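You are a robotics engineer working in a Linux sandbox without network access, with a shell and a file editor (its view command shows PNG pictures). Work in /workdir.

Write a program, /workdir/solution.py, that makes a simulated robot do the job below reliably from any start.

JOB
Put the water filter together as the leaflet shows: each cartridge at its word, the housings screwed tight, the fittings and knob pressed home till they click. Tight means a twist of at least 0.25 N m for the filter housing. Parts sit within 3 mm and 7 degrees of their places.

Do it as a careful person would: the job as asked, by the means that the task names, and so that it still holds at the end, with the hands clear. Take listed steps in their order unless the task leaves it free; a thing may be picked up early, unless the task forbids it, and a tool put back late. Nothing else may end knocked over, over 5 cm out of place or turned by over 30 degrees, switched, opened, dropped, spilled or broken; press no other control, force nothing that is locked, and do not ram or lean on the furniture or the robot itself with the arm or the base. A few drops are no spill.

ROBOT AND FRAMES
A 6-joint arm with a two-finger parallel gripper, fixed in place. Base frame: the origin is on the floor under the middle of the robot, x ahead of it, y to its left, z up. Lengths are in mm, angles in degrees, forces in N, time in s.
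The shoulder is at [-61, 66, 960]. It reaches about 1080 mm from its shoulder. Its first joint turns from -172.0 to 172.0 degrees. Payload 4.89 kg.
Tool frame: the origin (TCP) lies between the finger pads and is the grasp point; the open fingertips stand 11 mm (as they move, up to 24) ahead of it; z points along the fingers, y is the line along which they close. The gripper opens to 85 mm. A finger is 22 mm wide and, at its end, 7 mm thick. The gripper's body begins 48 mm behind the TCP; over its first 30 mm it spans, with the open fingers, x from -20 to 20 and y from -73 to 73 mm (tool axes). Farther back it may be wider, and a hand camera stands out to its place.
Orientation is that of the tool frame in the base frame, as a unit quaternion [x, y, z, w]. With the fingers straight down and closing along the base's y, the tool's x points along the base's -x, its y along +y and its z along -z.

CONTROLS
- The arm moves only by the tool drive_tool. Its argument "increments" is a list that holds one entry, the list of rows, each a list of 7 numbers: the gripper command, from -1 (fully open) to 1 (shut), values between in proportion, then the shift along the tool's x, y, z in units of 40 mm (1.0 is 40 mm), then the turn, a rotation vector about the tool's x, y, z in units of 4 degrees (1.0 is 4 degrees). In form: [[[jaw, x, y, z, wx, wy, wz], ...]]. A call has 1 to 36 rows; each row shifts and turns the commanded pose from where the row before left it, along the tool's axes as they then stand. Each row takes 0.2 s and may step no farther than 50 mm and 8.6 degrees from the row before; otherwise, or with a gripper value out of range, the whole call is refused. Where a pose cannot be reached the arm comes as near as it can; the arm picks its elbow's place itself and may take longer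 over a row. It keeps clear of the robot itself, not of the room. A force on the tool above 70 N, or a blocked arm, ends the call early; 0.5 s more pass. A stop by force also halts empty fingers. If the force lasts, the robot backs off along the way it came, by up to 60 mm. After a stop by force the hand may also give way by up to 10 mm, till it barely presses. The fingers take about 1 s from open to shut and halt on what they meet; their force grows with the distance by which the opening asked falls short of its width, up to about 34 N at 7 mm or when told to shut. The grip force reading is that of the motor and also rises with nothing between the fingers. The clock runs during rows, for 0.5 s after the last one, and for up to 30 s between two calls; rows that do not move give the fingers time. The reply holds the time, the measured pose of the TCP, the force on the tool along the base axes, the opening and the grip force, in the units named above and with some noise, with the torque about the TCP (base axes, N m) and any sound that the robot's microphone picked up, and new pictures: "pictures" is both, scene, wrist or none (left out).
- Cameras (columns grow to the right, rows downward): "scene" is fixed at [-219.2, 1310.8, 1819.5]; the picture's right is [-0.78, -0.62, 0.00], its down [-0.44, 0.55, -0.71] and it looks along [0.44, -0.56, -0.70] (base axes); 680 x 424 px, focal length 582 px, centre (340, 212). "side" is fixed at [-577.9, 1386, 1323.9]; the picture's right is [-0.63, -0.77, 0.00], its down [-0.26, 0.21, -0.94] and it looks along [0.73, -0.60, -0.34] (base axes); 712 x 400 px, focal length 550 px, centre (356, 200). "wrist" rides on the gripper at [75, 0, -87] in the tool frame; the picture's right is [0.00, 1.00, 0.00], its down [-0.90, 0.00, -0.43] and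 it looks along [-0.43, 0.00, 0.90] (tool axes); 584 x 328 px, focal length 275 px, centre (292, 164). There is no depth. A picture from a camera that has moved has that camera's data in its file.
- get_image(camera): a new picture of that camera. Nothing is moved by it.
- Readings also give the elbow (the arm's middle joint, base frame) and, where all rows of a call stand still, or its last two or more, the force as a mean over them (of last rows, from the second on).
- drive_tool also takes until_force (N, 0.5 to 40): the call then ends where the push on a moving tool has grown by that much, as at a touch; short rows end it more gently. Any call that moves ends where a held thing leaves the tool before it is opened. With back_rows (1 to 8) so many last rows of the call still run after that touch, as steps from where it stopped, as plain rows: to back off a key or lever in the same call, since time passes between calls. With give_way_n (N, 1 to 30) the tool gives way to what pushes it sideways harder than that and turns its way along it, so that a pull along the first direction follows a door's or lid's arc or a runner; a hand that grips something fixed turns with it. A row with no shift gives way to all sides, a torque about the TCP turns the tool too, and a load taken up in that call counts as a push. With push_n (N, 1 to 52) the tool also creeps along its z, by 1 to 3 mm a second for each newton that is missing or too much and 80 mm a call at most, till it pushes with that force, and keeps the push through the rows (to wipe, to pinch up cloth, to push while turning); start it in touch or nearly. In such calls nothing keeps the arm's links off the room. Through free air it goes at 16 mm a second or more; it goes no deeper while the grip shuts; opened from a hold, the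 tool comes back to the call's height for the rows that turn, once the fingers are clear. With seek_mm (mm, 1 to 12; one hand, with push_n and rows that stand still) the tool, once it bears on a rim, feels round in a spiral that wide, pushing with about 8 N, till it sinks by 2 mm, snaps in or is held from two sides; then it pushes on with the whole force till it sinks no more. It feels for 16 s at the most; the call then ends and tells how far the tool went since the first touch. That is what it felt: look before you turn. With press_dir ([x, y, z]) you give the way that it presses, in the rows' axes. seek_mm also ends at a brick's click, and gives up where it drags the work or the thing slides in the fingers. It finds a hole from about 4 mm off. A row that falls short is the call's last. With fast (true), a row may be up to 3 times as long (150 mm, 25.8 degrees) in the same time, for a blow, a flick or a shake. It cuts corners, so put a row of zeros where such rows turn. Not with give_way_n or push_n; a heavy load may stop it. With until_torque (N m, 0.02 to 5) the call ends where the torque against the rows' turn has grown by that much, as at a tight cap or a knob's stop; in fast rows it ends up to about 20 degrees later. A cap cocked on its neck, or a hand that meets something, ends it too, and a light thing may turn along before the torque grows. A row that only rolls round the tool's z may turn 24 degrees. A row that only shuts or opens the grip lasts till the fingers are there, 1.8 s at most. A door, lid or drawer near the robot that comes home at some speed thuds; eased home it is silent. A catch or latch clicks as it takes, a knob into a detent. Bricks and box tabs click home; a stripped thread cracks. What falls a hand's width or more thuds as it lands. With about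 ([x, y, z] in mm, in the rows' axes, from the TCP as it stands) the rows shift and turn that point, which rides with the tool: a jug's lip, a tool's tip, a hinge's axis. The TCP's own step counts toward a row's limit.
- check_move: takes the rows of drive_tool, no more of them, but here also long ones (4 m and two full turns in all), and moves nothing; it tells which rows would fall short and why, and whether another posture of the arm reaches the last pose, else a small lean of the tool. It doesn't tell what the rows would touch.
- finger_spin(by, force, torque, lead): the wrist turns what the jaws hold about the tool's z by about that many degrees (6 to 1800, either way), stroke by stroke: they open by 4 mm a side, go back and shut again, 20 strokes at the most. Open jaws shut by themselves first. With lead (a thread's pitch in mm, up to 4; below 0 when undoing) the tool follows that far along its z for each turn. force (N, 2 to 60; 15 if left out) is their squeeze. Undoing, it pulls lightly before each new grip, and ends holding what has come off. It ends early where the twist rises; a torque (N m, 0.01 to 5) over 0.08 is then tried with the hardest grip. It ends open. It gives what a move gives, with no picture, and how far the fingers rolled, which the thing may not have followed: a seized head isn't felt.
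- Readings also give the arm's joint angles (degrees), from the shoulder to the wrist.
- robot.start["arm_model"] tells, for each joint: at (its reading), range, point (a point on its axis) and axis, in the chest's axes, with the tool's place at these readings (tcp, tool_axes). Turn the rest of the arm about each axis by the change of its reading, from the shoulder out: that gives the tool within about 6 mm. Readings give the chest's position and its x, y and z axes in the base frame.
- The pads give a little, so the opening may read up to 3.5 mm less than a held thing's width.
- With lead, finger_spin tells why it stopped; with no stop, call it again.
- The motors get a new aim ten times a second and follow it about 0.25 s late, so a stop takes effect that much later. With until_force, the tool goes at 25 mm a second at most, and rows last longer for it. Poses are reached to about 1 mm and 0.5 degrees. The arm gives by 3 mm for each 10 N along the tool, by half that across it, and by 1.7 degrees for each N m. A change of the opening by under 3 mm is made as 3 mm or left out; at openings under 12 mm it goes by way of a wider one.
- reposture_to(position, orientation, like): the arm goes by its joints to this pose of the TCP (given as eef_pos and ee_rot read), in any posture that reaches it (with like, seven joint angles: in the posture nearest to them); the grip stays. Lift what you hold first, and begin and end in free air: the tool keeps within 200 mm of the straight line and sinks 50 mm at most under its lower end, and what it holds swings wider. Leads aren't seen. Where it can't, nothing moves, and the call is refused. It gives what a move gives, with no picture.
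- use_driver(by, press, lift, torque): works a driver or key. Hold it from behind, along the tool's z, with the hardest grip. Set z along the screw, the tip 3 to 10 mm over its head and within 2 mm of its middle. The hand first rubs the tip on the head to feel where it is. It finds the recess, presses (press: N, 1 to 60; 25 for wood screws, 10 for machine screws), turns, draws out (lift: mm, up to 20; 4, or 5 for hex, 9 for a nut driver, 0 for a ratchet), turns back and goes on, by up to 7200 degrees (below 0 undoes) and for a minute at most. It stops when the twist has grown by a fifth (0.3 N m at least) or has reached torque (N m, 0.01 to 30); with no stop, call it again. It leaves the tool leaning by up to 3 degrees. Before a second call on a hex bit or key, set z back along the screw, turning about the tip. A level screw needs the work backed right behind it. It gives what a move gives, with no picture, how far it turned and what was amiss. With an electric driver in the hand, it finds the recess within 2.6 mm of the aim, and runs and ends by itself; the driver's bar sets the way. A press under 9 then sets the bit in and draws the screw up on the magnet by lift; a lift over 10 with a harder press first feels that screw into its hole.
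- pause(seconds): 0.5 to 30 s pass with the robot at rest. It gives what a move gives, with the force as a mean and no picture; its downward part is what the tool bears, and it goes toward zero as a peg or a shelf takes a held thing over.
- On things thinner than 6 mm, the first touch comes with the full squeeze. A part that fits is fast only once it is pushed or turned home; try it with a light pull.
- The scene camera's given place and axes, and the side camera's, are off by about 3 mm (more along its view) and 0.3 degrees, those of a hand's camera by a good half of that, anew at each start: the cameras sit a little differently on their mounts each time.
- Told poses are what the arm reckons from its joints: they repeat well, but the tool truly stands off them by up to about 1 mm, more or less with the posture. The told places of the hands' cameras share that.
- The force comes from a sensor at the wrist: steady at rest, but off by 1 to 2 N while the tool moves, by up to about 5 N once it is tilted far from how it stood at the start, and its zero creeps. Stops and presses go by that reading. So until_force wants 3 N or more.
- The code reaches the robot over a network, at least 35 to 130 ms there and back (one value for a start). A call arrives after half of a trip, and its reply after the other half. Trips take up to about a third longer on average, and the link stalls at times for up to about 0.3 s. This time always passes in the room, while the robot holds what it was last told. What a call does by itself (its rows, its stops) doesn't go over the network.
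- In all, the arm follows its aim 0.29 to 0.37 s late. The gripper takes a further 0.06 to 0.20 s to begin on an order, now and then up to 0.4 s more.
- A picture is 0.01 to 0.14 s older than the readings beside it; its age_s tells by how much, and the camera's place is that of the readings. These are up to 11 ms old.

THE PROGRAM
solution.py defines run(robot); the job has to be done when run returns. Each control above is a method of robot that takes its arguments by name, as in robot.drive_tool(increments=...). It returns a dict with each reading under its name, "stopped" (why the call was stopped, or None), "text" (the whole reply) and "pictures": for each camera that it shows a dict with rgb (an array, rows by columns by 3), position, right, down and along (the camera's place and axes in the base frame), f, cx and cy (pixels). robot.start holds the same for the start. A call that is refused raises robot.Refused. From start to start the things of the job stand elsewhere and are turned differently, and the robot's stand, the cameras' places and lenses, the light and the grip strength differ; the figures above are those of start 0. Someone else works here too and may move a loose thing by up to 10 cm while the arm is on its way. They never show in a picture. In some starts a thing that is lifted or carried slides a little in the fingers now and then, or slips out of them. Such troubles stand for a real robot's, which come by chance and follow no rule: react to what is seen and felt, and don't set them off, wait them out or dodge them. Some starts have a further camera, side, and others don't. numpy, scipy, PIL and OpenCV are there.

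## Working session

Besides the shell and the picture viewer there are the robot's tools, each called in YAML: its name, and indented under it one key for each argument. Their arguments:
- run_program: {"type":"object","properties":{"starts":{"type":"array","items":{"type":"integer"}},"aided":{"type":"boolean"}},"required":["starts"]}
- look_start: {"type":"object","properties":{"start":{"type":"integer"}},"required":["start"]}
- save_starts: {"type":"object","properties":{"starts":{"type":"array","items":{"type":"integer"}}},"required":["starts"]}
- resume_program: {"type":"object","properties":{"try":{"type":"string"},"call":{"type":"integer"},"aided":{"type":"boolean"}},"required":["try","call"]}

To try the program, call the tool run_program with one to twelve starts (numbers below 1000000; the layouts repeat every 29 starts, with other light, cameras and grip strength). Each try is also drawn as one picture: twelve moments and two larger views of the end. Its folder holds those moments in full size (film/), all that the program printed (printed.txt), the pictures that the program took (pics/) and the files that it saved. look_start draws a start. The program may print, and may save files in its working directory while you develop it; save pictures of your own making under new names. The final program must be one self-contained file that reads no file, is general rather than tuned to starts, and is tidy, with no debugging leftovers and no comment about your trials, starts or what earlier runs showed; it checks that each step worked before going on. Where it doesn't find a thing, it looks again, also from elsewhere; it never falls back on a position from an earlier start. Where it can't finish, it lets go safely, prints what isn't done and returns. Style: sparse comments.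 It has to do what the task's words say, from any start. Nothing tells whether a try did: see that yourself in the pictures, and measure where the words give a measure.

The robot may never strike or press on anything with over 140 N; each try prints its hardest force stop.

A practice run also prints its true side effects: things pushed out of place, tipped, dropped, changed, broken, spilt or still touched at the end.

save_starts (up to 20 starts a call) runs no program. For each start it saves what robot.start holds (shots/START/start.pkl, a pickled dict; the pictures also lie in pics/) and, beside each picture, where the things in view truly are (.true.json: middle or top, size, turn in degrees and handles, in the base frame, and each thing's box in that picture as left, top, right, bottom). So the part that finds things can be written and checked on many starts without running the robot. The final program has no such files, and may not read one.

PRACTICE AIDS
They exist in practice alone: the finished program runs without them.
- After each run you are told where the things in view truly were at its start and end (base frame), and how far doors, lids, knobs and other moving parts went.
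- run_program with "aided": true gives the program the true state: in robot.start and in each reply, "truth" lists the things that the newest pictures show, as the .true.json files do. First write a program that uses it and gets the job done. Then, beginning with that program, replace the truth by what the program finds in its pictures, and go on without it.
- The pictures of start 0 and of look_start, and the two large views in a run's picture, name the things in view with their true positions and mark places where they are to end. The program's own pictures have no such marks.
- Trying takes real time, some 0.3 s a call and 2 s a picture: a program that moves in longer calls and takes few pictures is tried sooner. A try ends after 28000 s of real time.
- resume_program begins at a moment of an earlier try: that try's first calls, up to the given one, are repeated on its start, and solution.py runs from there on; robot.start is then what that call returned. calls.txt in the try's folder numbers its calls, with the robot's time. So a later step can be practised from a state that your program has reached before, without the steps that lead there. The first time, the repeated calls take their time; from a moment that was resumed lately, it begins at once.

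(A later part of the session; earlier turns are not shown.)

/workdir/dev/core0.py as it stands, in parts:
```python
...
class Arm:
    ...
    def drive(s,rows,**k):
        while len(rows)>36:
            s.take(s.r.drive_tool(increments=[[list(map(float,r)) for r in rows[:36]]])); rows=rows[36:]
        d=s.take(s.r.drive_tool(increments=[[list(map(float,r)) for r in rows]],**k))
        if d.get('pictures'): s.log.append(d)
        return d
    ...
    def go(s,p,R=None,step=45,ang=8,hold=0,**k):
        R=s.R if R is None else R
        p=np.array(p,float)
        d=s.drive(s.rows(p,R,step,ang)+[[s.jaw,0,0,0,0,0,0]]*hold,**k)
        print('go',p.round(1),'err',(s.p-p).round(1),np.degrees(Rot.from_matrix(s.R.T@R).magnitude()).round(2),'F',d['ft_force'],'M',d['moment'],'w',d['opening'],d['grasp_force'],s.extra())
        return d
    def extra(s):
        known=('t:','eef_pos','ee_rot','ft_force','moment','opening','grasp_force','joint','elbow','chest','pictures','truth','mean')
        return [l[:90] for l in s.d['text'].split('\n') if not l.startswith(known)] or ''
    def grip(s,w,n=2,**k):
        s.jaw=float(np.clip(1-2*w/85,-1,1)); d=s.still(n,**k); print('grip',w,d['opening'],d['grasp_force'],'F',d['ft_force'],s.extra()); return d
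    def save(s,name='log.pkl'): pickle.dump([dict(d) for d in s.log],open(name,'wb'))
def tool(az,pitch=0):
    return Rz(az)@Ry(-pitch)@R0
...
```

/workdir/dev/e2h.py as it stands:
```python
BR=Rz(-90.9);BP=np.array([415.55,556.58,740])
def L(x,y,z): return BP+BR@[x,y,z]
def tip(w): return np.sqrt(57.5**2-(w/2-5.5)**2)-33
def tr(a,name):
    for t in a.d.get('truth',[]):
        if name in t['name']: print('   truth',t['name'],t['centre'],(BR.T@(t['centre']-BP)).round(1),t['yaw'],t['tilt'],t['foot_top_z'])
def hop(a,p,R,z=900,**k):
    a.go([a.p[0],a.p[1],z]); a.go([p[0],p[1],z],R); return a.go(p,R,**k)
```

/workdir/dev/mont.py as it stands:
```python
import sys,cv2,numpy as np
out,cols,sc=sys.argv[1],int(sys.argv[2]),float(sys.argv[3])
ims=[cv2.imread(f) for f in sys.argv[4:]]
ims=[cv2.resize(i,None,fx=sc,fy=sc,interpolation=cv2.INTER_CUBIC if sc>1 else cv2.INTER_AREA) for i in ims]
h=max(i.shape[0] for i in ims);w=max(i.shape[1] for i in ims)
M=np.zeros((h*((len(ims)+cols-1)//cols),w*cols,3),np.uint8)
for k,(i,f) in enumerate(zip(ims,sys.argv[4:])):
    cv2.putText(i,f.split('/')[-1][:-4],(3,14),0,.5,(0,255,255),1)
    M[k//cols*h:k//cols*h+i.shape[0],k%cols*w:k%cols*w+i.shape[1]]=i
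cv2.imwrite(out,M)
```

```bash
cd /workdir; R=$(ls -d runs/* | tail -1); grep -v "^go.*[0-9] $" $R/printed.txt | cut -c1-200 | grep -v "550.0, 570\|283.0, 560\|283.0, 472" | head -42; python3 dev/mont.py dev/m1.png 3 1 $(ls $R/pics/*wrist.png | tail -5)
```

```text
dz 20 [373.1 502.8 804.6] [0.3, 0.2, 0.3] 41.9 
dz 2 [372.9 503.  804.6] [-0.2, -0.9, 5.0] 41.9 
dz 2 [373.  503.  804.6] [-1.1, -1.9, 9.9] 41.9 
dz 2 [373.  503.1 804.5] [-1.8, -2.9, 14.2] 41.9 
dz 2 [373.4 503.2 804.4] [-2.1, -3.4, 18.8] 41.9 
dz 2 [373.8 503.3 803.8] [-3.4, -3.6, 22.0] 41.9 
dz 2 [373.8 503.4 802.3] [-1.6, -2.1, 21.3] 41.9 
dz 2 [373.8 503.4 802.2] [-3.0, -2.7, 25.0] 41.9 
dz 2 [373.8 503.5 802.1] [-3.8, -3.7, 29.5] 41.9 
   truth link tube [374.0, 503.0, 791.0] [ 54.2 -40.7  51. ] -91.0 1 [768.0, 814.0]
dz -10 [373.8 503.4 802.2] [0.8, 0.7, 6.3] 41.9 
dz -2 [373.6 503.2 802.2] [0.6, 0.5, 4.3] 41.9 
dz -2 [373.5 503.1 802.3] [-0.3, -0.2, 0.1] 41.9 
dz -2 [373.5 503.1 804.3] [0.2, 0.5, 0.2] 41.9 
dz -2 [373.6 503.1 806.2] [0.5, 0.3, -0.6] 41.9 
dz -2 [373.5 503.1 808.2] [-0.1, 0.0, -0.2] 41.9 
   truth link tube [373.0, 503.0, 797.0] [ 54.2 -41.7  57. ] -91.0 1 [774.0, 821.0]
grip 56 56.3 0.0 F [0.1, -0.4, -0.2] 
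grip 0 0.0 27.2 F [0.6, -0.1, -0.1] 
dz 2 [373.3 503.2 838.2] [0.0, -0.2, 0.3] 0.0 
dz 2 [373.3 503.2 836. ] [0.3, 0.1, 0.3] 0.0 
dz 2 [373.4 503.2 835.5] [0.0, -0.6, 3.6] 0.0 
dz 2 [373.7 503.2 835.5] [-0.6, -1.5, 6.7] 0.0 
dz 2 [373.5 503.  835.4] [-0.9, -3.1, 14.0] 0.0 
dz 2 [374.2 503.  835.3] [-0.7, -3.3, 15.9] 0.0 
dz 2 [373.8 503.  835.2] [-0.7, -4.8, 20.7] 0.0 
dz 2 [373.7 503.  835.1] [-1.2, -5.7, 25.2] 0.0 
dz 2 [374.1 503.  835.1] [-1.7, -6.8, 29.7] 0.0 
dz 2 [374.6 503.  835. ] [-1.5, -7.4, 33.8] 0.0 
   truth link tube [374.0, 503.0, 791.0] [ 54.2 -40.7  51. ] -91.0 2 [768.0, 814.0]
dz -40 [373.3 503.1 859.7] [-0.3, -0.6, 0.2] 0.0 
grip 56 56.3 0.0 F [-0.5, -0.2, 0.1] 
grip 0 41.9 33.5 F [-0.1, -0.6, -0.1] 
dz -2 [372.2 503.4 806.6] [-0.3, -0.2, 0.4] 41.9 
dz -2 [372.1 503.5 808.4] [-0.3, 0.0, 0.1] 41.9 
dz -2 [372.3 503.3 810.6] [0.0, -0.5, -0.2] 41.9 
dz -2 [372.3 503.5 812.4] [0.5, 0.1, -0.2] 41.9 
   truth link tube [373.0, 503.0, 799.0] [ 54.2 -41.7  59. ] -91.0 0 [776.0, 822.0]
dz 2 [372.2 503.4 810.2] [0.1, 0.0, 0.0] 41.9 
dz 2 [372.4 503.5 808.2] [-0.1, -0.1, 0.3] 41.9 
dz 2 [372.3 503.6 807.1] [-0.1, -0.2, 0.3] 41.9 
dz 2 [372.2 503.3 805.1] [0.1, 0.2, 0.9] 41.9 
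```

View /workdir/dev/m1.png

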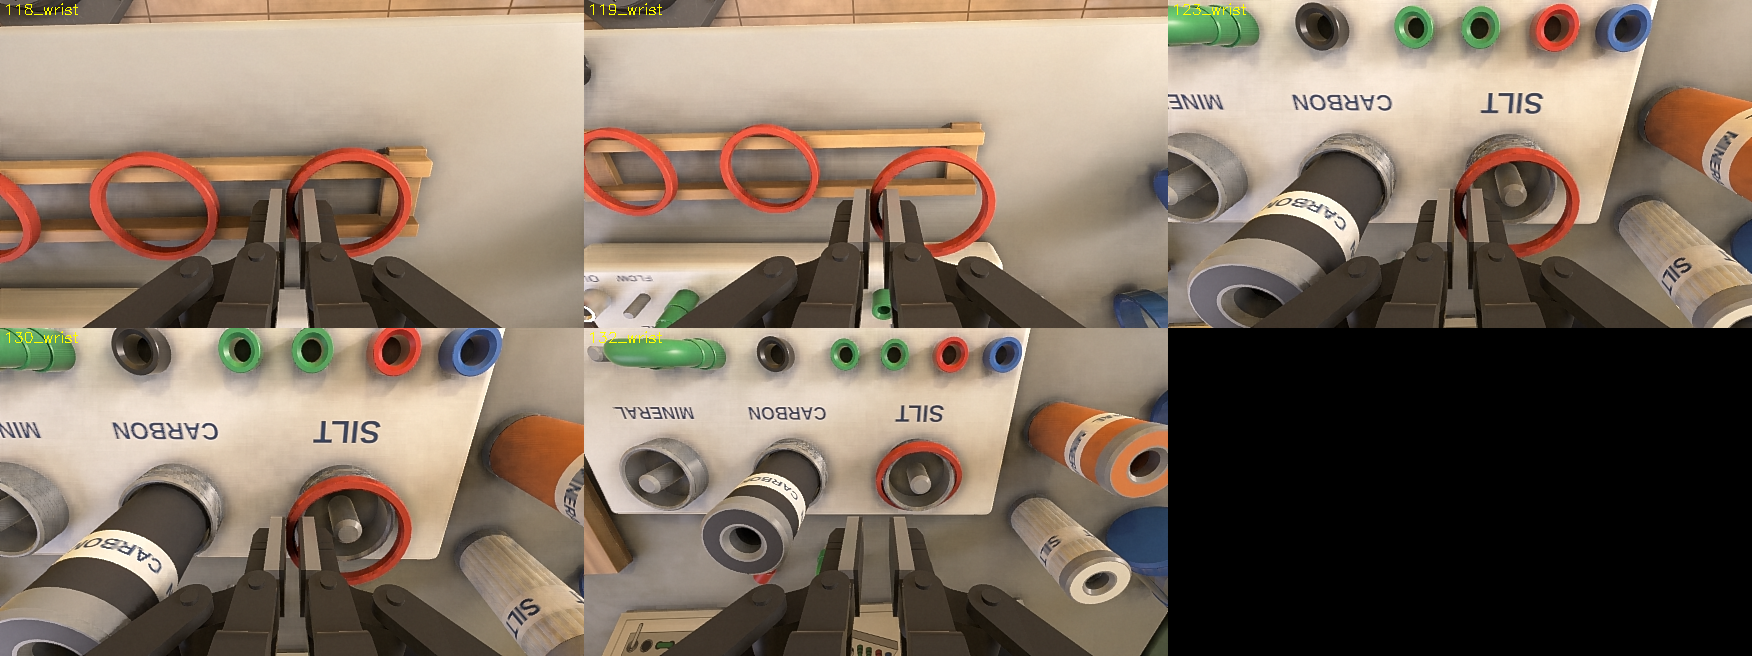

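```bash
cd /workdir; cat >> dev/e2h.py <<'E'
def dz(a,z,**k):
    a.drive([[a.jaw,0,0,z/40,0,0,0]],**k); print('dz',z,a.p,a.d['ft_force'],a.d['opening'],a.extra())
def tr(a,name):
    for t in a.d.get('truth',[]):
        l=(BR.T@(t['centre']-BP)).round(1)
        if name in t['name'] and abs(l[1])<80 and abs(l[0])<170: print('   truth',t['name'],l,t['yaw'],t['tilt'],t['foot_top_z'])
E
cat > dev/e4.py <<'E'
import time
def run(robot):
    a=Arm(robot);R=tool(-.9);t0=time.time()
    for k,(y,x) in enumerate(((648.2,-86),(560.2,0),(472.2,86))):
        a.grip(16,1)
        hop(a,[282.7,y-26.3,752+24.3+(3,2,3)[k]],R,z=840)
        a.grip(0,1)
        hop(a,L(x+26.0,32,58+24.3),R,z=840)
        a.go(L(x+26.0,32,40+24.3),R,step=3,until_force=4,pictures='wrist');tr(a,'seal')
        a.grip(12,1); a.go(a.p+[0,0,25],pictures='wrist');tr(a,'seal')
        a.grip(51,1); a.go(L(x,32,58+tip(51)),R)
        a.go(L(x,32,28+tip(51)),R,step=5,until_force=15)
        a.go(a.p+[0,0,40],pictures='wrist');tr(a,'seal')
    print('time',time.time()-t0,a.d['t'])
    a.grip(45,1);hop(a,[220.6,452,740+4+tip(26)],R,z=860);a.grip(0,1)
    hop(a,L(98,-42,44+4+tip(26)),R,z=860)
    a.go(L(98,-42,20+4+tip(26)),R,step=2,until_force=5)
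    for i in range(5): dz(a,2.5)
    dz(a,-12);dz(a,-3);dz(a,-3)
    a.go(a.p-[0,0,4]);a.grip(45,1);a.go(a.p+[0,0,60],pictures='wrist')
    a.grip(55,1);hop(a,[544.6,645.5,740+22+tip(34)],R,z=860);a.grip(0,1)
    hop(a,L(0,-42,44+22+tip(34)),R,z=860)
    a.go(L(0,-42,20+22+tip(34)),R,step=2,until_force=5)
    for i in range(5): dz(a,2.5)
    dz(a,-12);dz(a,-3);dz(a,-3)
    a.go(a.p-[0,0,4]);a.grip(55,1);a.go(a.p+[0,0,60],pictures='wrist');tr(a,'gauge')
    print('time',time.time()-t0,a.d['t'])
    a.save()
E
cat dev/core0.py dev/e2h.py dev/e4.py > solution.py
```

```text
(no output)
```

run_program:
  starts: [0]
  aided: true

```text
start 0: the program ran to its end; ended at 107 s after 85 calls; force stops 0; side effects: none; picture: runs/009_start0/film.png
truly, at the start (base frame, mm): filter base middle [416.0, 556.0, 767.0], turned -91.0 degrees; housing seal middle [283.0, 648.0, 755.0], turned -90.0 degrees; silt cartridge middle [501.0, 748.0, 783.0], turned -12.0 degrees; housing seal middle [283.0, 560.0, 755.0], turned -90.0 degrees; carbon cartridge middle [259.0, 729.0, 783.0], turned 12.0 degrees; housing seal middle [283.0, 472.0, 755.0], turned -90.0 degrees; mineral cartridge middle [425.0, 746.0, 783.0], turned -101.0 degrees; link tube middle [550.0, 570.0, 763.0], turned 7.0 degrees; link tube middle [546.0, 442.0, 763.0], turned -20.0 degrees; filter housing middle [280.0, 848.0, 768.0], turned 126.0 degrees; filter housing middle [406.0, 868.0, 768.0], turned -74.0 degrees; filter housing middle [537.0, 866.0, 768.0], turned 50.0 degrees; inlet elbow middle [560.0, 162.0, 748.0], turned 125.0 degrees; drain stopper middle [555.0, 509.0, 748.0], turned 143.0 degrees; pressure gauge middle [545.0, 645.0, 758.0], turned 11.0 degrees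; filter spout middle [331.0, 311.0, 749.0], turned -128.0 degrees
truly, at the end (base frame, mm): filter base middle [415.0, 557.0, 767.0], turned -91.0 degrees; housing seal middle [286.0, 648.0, 755.0], turned -105.0 degrees; silt cartridge middle [501.0, 748.0, 783.0], turned -12.0 degrees; housing seal middle [447.0, 556.0, 771.0], turned -90.0 degrees; carbon cartridge middle [259.0, 729.0, 783.0], turned 12.0 degrees; housing seal middle [445.0, 469.0, 771.0], turned -89.0 degrees; mineral cartridge middle [425.0, 746.0, 783.0], turned -101.0 degrees; link tube middle [550.0, 570.0, 763.0], turned 7.0 degrees; link tube middle [546.0, 442.0, 763.0], turned -20.0 degrees; filter housing middle [280.0, 848.0, 768.0], turned 126.0 degrees; filter housing middle [406.0, 868.0, 768.0], turned -74.0 degrees; filter housing middle [537.0, 866.0, 768.0], turned 50.0 degrees; inlet elbow middle [560.0, 162.0, 748.0], turned 125.0 degrees; drain stopper middle [555.0, 509.0, 748.0], turned 143.0 degrees; pressure gauge middle [373.0, 557.0, 786.0], turned 11.0 degrees; filter spout middle [331.0, 311.0, 749.0], turned -128.0 degrees
] w 25.9 33.6 
go [372.  459.3 788. ] err [ 0.5  0.5 19.4] 0.12 F [-0.5, 0.4, 0.2] M [-0.1, -0.04, 0.04] w 25.9 33.5 ['stopped in row 5: the force on the tool changed by as much as was asked; the commanded pos']
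dz 2.5 [372.5 459.8 807.4] [-1.4, -0.7, 5.2] 25.9 
dz 2.5 [372.5 459.8 807.4] [-2.5, -1.9, 12.4] 25.9 
dz 2.5 [372.6 459.8 807.2] [-3.1, -2.5, 17.3] 25.9 
dz 2.5 [372.1 459.2 797.8] [0.5, 0.4, 0.4] 25.9 
dz 2.5 [372.1 459.2 797.7] [-0.9, -1.1, 7.4] 25.9 
dz -12 [372.2 459.2 806.9] [-0.4, 0.4, -0.7] 25.9 
dz -3 [372.1 459.3 810. ] [-0.3, -0.2, -0.7] 25.9 
dz -3 [372.4 459.1 812.9] [0.1, 0.5, -0.3] 25.9 
go [372.4 459.1 808.9] err [ 0.   0.2 -0.2] 0.0 F [0.5, 0.2, -0.1] M [-0.03, 0.08, 0.03] w 25.9 34.0 
grip 45 44.8 0.0 F [0.6, 0.1, -0.2] 
go [372.3 459.3 868.8] err [0.2 0.2 0.4] 0.11 F [0.0, 0.0, -0.4] M [0.0, 0.03, -0.01] w 44.8 0.1 
grip 55 54.7 0.1 F [-0.2, -0.1, -0.5] 
go [372.5 459.5 860. ] err [0.2 0.1 0. ] 0.0 F [-0.1, -0.3, 0.2] M [0.05, 0.0, 0.02] w 54.7 0.1 
go [544.6 645.5 860. ] err [-0.3 -0.2 -1.1] 0.41 F [-0.2, -0.5, -0.4] M [0.05, -0.04, 0.0] w 54.7 0.1 
go [544.6 645.5 785.3] err [ 0.3  0.3 -0.3] 0.23 F [0.5, -0.1, 0.0] M [0.02, 0.08, 0.01] w 54.7 0.1 
grip 0 33.3 33.7 F [0.3, -0.2, -0.1] 
go [544.8 645.8 860. ] err [ 0.  -0.1  0.1] 0.16 F [-0.5, -0.5, -0.7] M [0.06, -0.05, 0.0] w 33.3 33.4 
go [373.6 557.2 860. ] err [0.  0.1 0.1] 0.25 F [0.1, -0.4, -0.3] M [0.06, 0.04, 0.02] w 33.3 33.9 
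go [373.6 557.2 829.3] err [ 0.3  0.2 -0.1] 0.47 F [0.1, -0.1, 0.0] M [0.0, 0.03, 0.02] w 33.3 33.2 
go [373.6 557.2 805.3] err [0.3 0.2 9. ] 0.26 F [0.2, -0.3, 0.1] M [0.06, 0.04, 0.02] w 33.3 33.4 ['stopped in row 10: the force on the tool changed by as much as was asked; the commanded po']
dz 2.5 [373.9 557.5 814.2] [-0.3, -1.0, 4.3] 33.3 
dz 2.5 [374.  557.5 814. ] [-1.4, -2.7, 11.4] 33.3 
dz 2.5 [374.  557.5 814. ] [-2.2, -3.5, 16.0] 33.3 
dz 2.5 [373.9 556.9 812.9] [-3.4, -6.3, 21.4] 33.3 ['heard: snap']
dz 2.5 [373.9 556.9 812.9] [-4.0, -6.0, 25.0] 33.3 
dz -12 [373.8 556.8 812.9] [0.6, -0.2, -2.5] 33.3 
dz -3 [373.7 557.  812.9] [2.9, -1.2, -9.6] 33.3 
dz -3 [373.9 557.  815. ] [1.7, -0.4, -11.5] 33.3 
go [373.9 557.  811. ] err [-0.9  0.2  3. ] 0.6 F [-1.5, -2.3, -6.3] M [-0.02, -0.04, -0.01] w 33.3 33.7 
grip 55 55.0 0.1 F [-0.1, -0.2, 0.2] 
go [372.7 557.4 874.1] err [ 1.1 -0.3  1.8] 0.72 F [0.3, 0.2, -0.1] M [-0.02, 0.06, -0.01] w 55.0 0.0 
   truth pressure gauge [  0.2 -42.6  46. ] 11.0 0 [768.0, 803.0]
time 164.24105048179626 107.3
```

```bash
cd /workdir; R=$(ls -d runs/* | tail -1); grep -v "^go.*[0-9] $" $R/printed.txt | cut -c1-140 | head -40; python3 dev/mont.py dev/m1.png 3 .8 $(ls $R/pics/*wrist.png | tail -11)
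```

```text
grip 16 16.3 0.0 F [0.0, -0.3, -0.1] 
grip 0 0.0 25.0 F [0.4, -0.7, 2.6] ['stopped in row 1: the held thing left the tool; the commanded pose is now the measured one']
go [448.5 616.1 804.3] err [-0.3  0.1  5.6] 0.46 F [-0.4, 0.4, 0.7] M [-0.05, -0.07, 0.02] w 0.0 25.6 ['stopped in row 7: the force on the t
grip 12 12.2 0.1 F [-0.5, -0.6, 1.1] 
grip 51 50.9 0.1 F [-0.4, 0.0, -0.2] 
grip 16 16.0 0.1 F [-0.4, -0.5, -0.6] 
grip 0 6.7 33.3 F [0.2, -0.2, -0.1] 
go [447.1 530.1 804.3] err [-0.4  0.3  5.8] 0.13 F [0.3, 0.2, 0.2] M [-0.05, 0.05, 0.0] w 6.7 32.9 ['stopped in row 6: the force on the tool
   truth housing seal [ 0.1 31.5 47. ] -90.0 0 [784.0, 790.0]
grip 12 12.2 0.2 F [0.3, 0.2, -0.1] 
   truth housing seal [ 0.1 33.5 31. ] -90.0 0 [768.0, 774.0]
grip 51 50.9 0.1 F [0.4, -0.5, -0.4] 
   truth housing seal [ 0.1 33.5 31. ] -90.0 0 [768.0, 774.0]
grip 16 16.0 0.1 F [0.2, -0.6, -0.3] 
grip 0 6.4 33.0 F [0.5, -0.2, 0.7] 
go [445.8 444.1 804.3] err [0.2 0.3 5.8] 0.12 F [-0.6, -0.5, 0.8] M [0.01, -0.03, 0.02] w 6.4 33.3 ['stopped in row 6: the force on the tool
   truth housing seal [ 0.1 33.5 31. ] -90.0 0 [768.0, 774.0]
   truth housing seal [87.1 31.8 46. ] -89.0 1 [782.0, 789.0]
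grip 12 12.2 0.1 F [-0.3, -0.1, -0.2] 
   truth housing seal [ 0.1 33.5 31. ] -90.0 0 [768.0, 774.0]
   truth housing seal [87.1 32.8 31. ] -89.0 0 [768.0, 774.0]
grip 51 50.9 0.1 F [-0.2, 0.1, -1.0] 
   truth housing seal [ 0.1 33.5 31. ] -90.0 0 [768.0, 774.0]
   truth housing seal [87.1 32.8 31. ] -89.0 0 [768.0, 774.0]
time 85.0134482383728 59.6
grip 45 44.8 0.0 F [0.0, 0.6, -0.1] 
grip 0 25.9 34.0 F [0.2, 0.0, -0.5] 
go [372.  459.3 788. ] err [ 0.5  0.5 19.4] 0.12 F [-0.5, 0.4, 0.2] M [-0.1, -0.04, 0.04] w 25.9 33.5 ['stopped in row 5: the force on the t
dz 2.5 [372.5 459.8 807.4] [-1.4, -0.7, 5.2] 25.9 
dz 2.5 [372.5 459.8 807.4] [-2.5, -1.9, 12.4] 25.9 
dz 2.5 [372.6 459.8 807.2] [-3.1, -2.5, 17.3] 25.9 
dz 2.5 [372.1 459.2 797.8] [0.5, 0.4, 0.4] 25.9 
dz 2.5 [372.1 459.2 797.7] [-0.9, -1.1, 7.4] 25.9 
dz -12 [372.2 459.2 806.9] [-0.4, 0.4, -0.7] 25.9 
dz -3 [372.1 459.3 810. ] [-0.3, -0.2, -0.7] 25.9 
dz -3 [372.4 459.1 812.9] [0.1, 0.5, -0.3] 25.9 
grip 45 44.8 0.0 F [0.6, 0.1, -0.2] 
grip 55 54.7 0.1 F [-0.2, -0.1, -0.5] 
grip 0 33.3 33.7 F [0.3, -0.2, -0.1] 
go [373.6 557.2 805.3] err [0.3 0.2 9. ] 0.26 F [0.2, -0.3, 0.1] M [0.06, 0.04, 0.02] w 33.3 33.4 ['stopped in row 10: the force on the tool
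```

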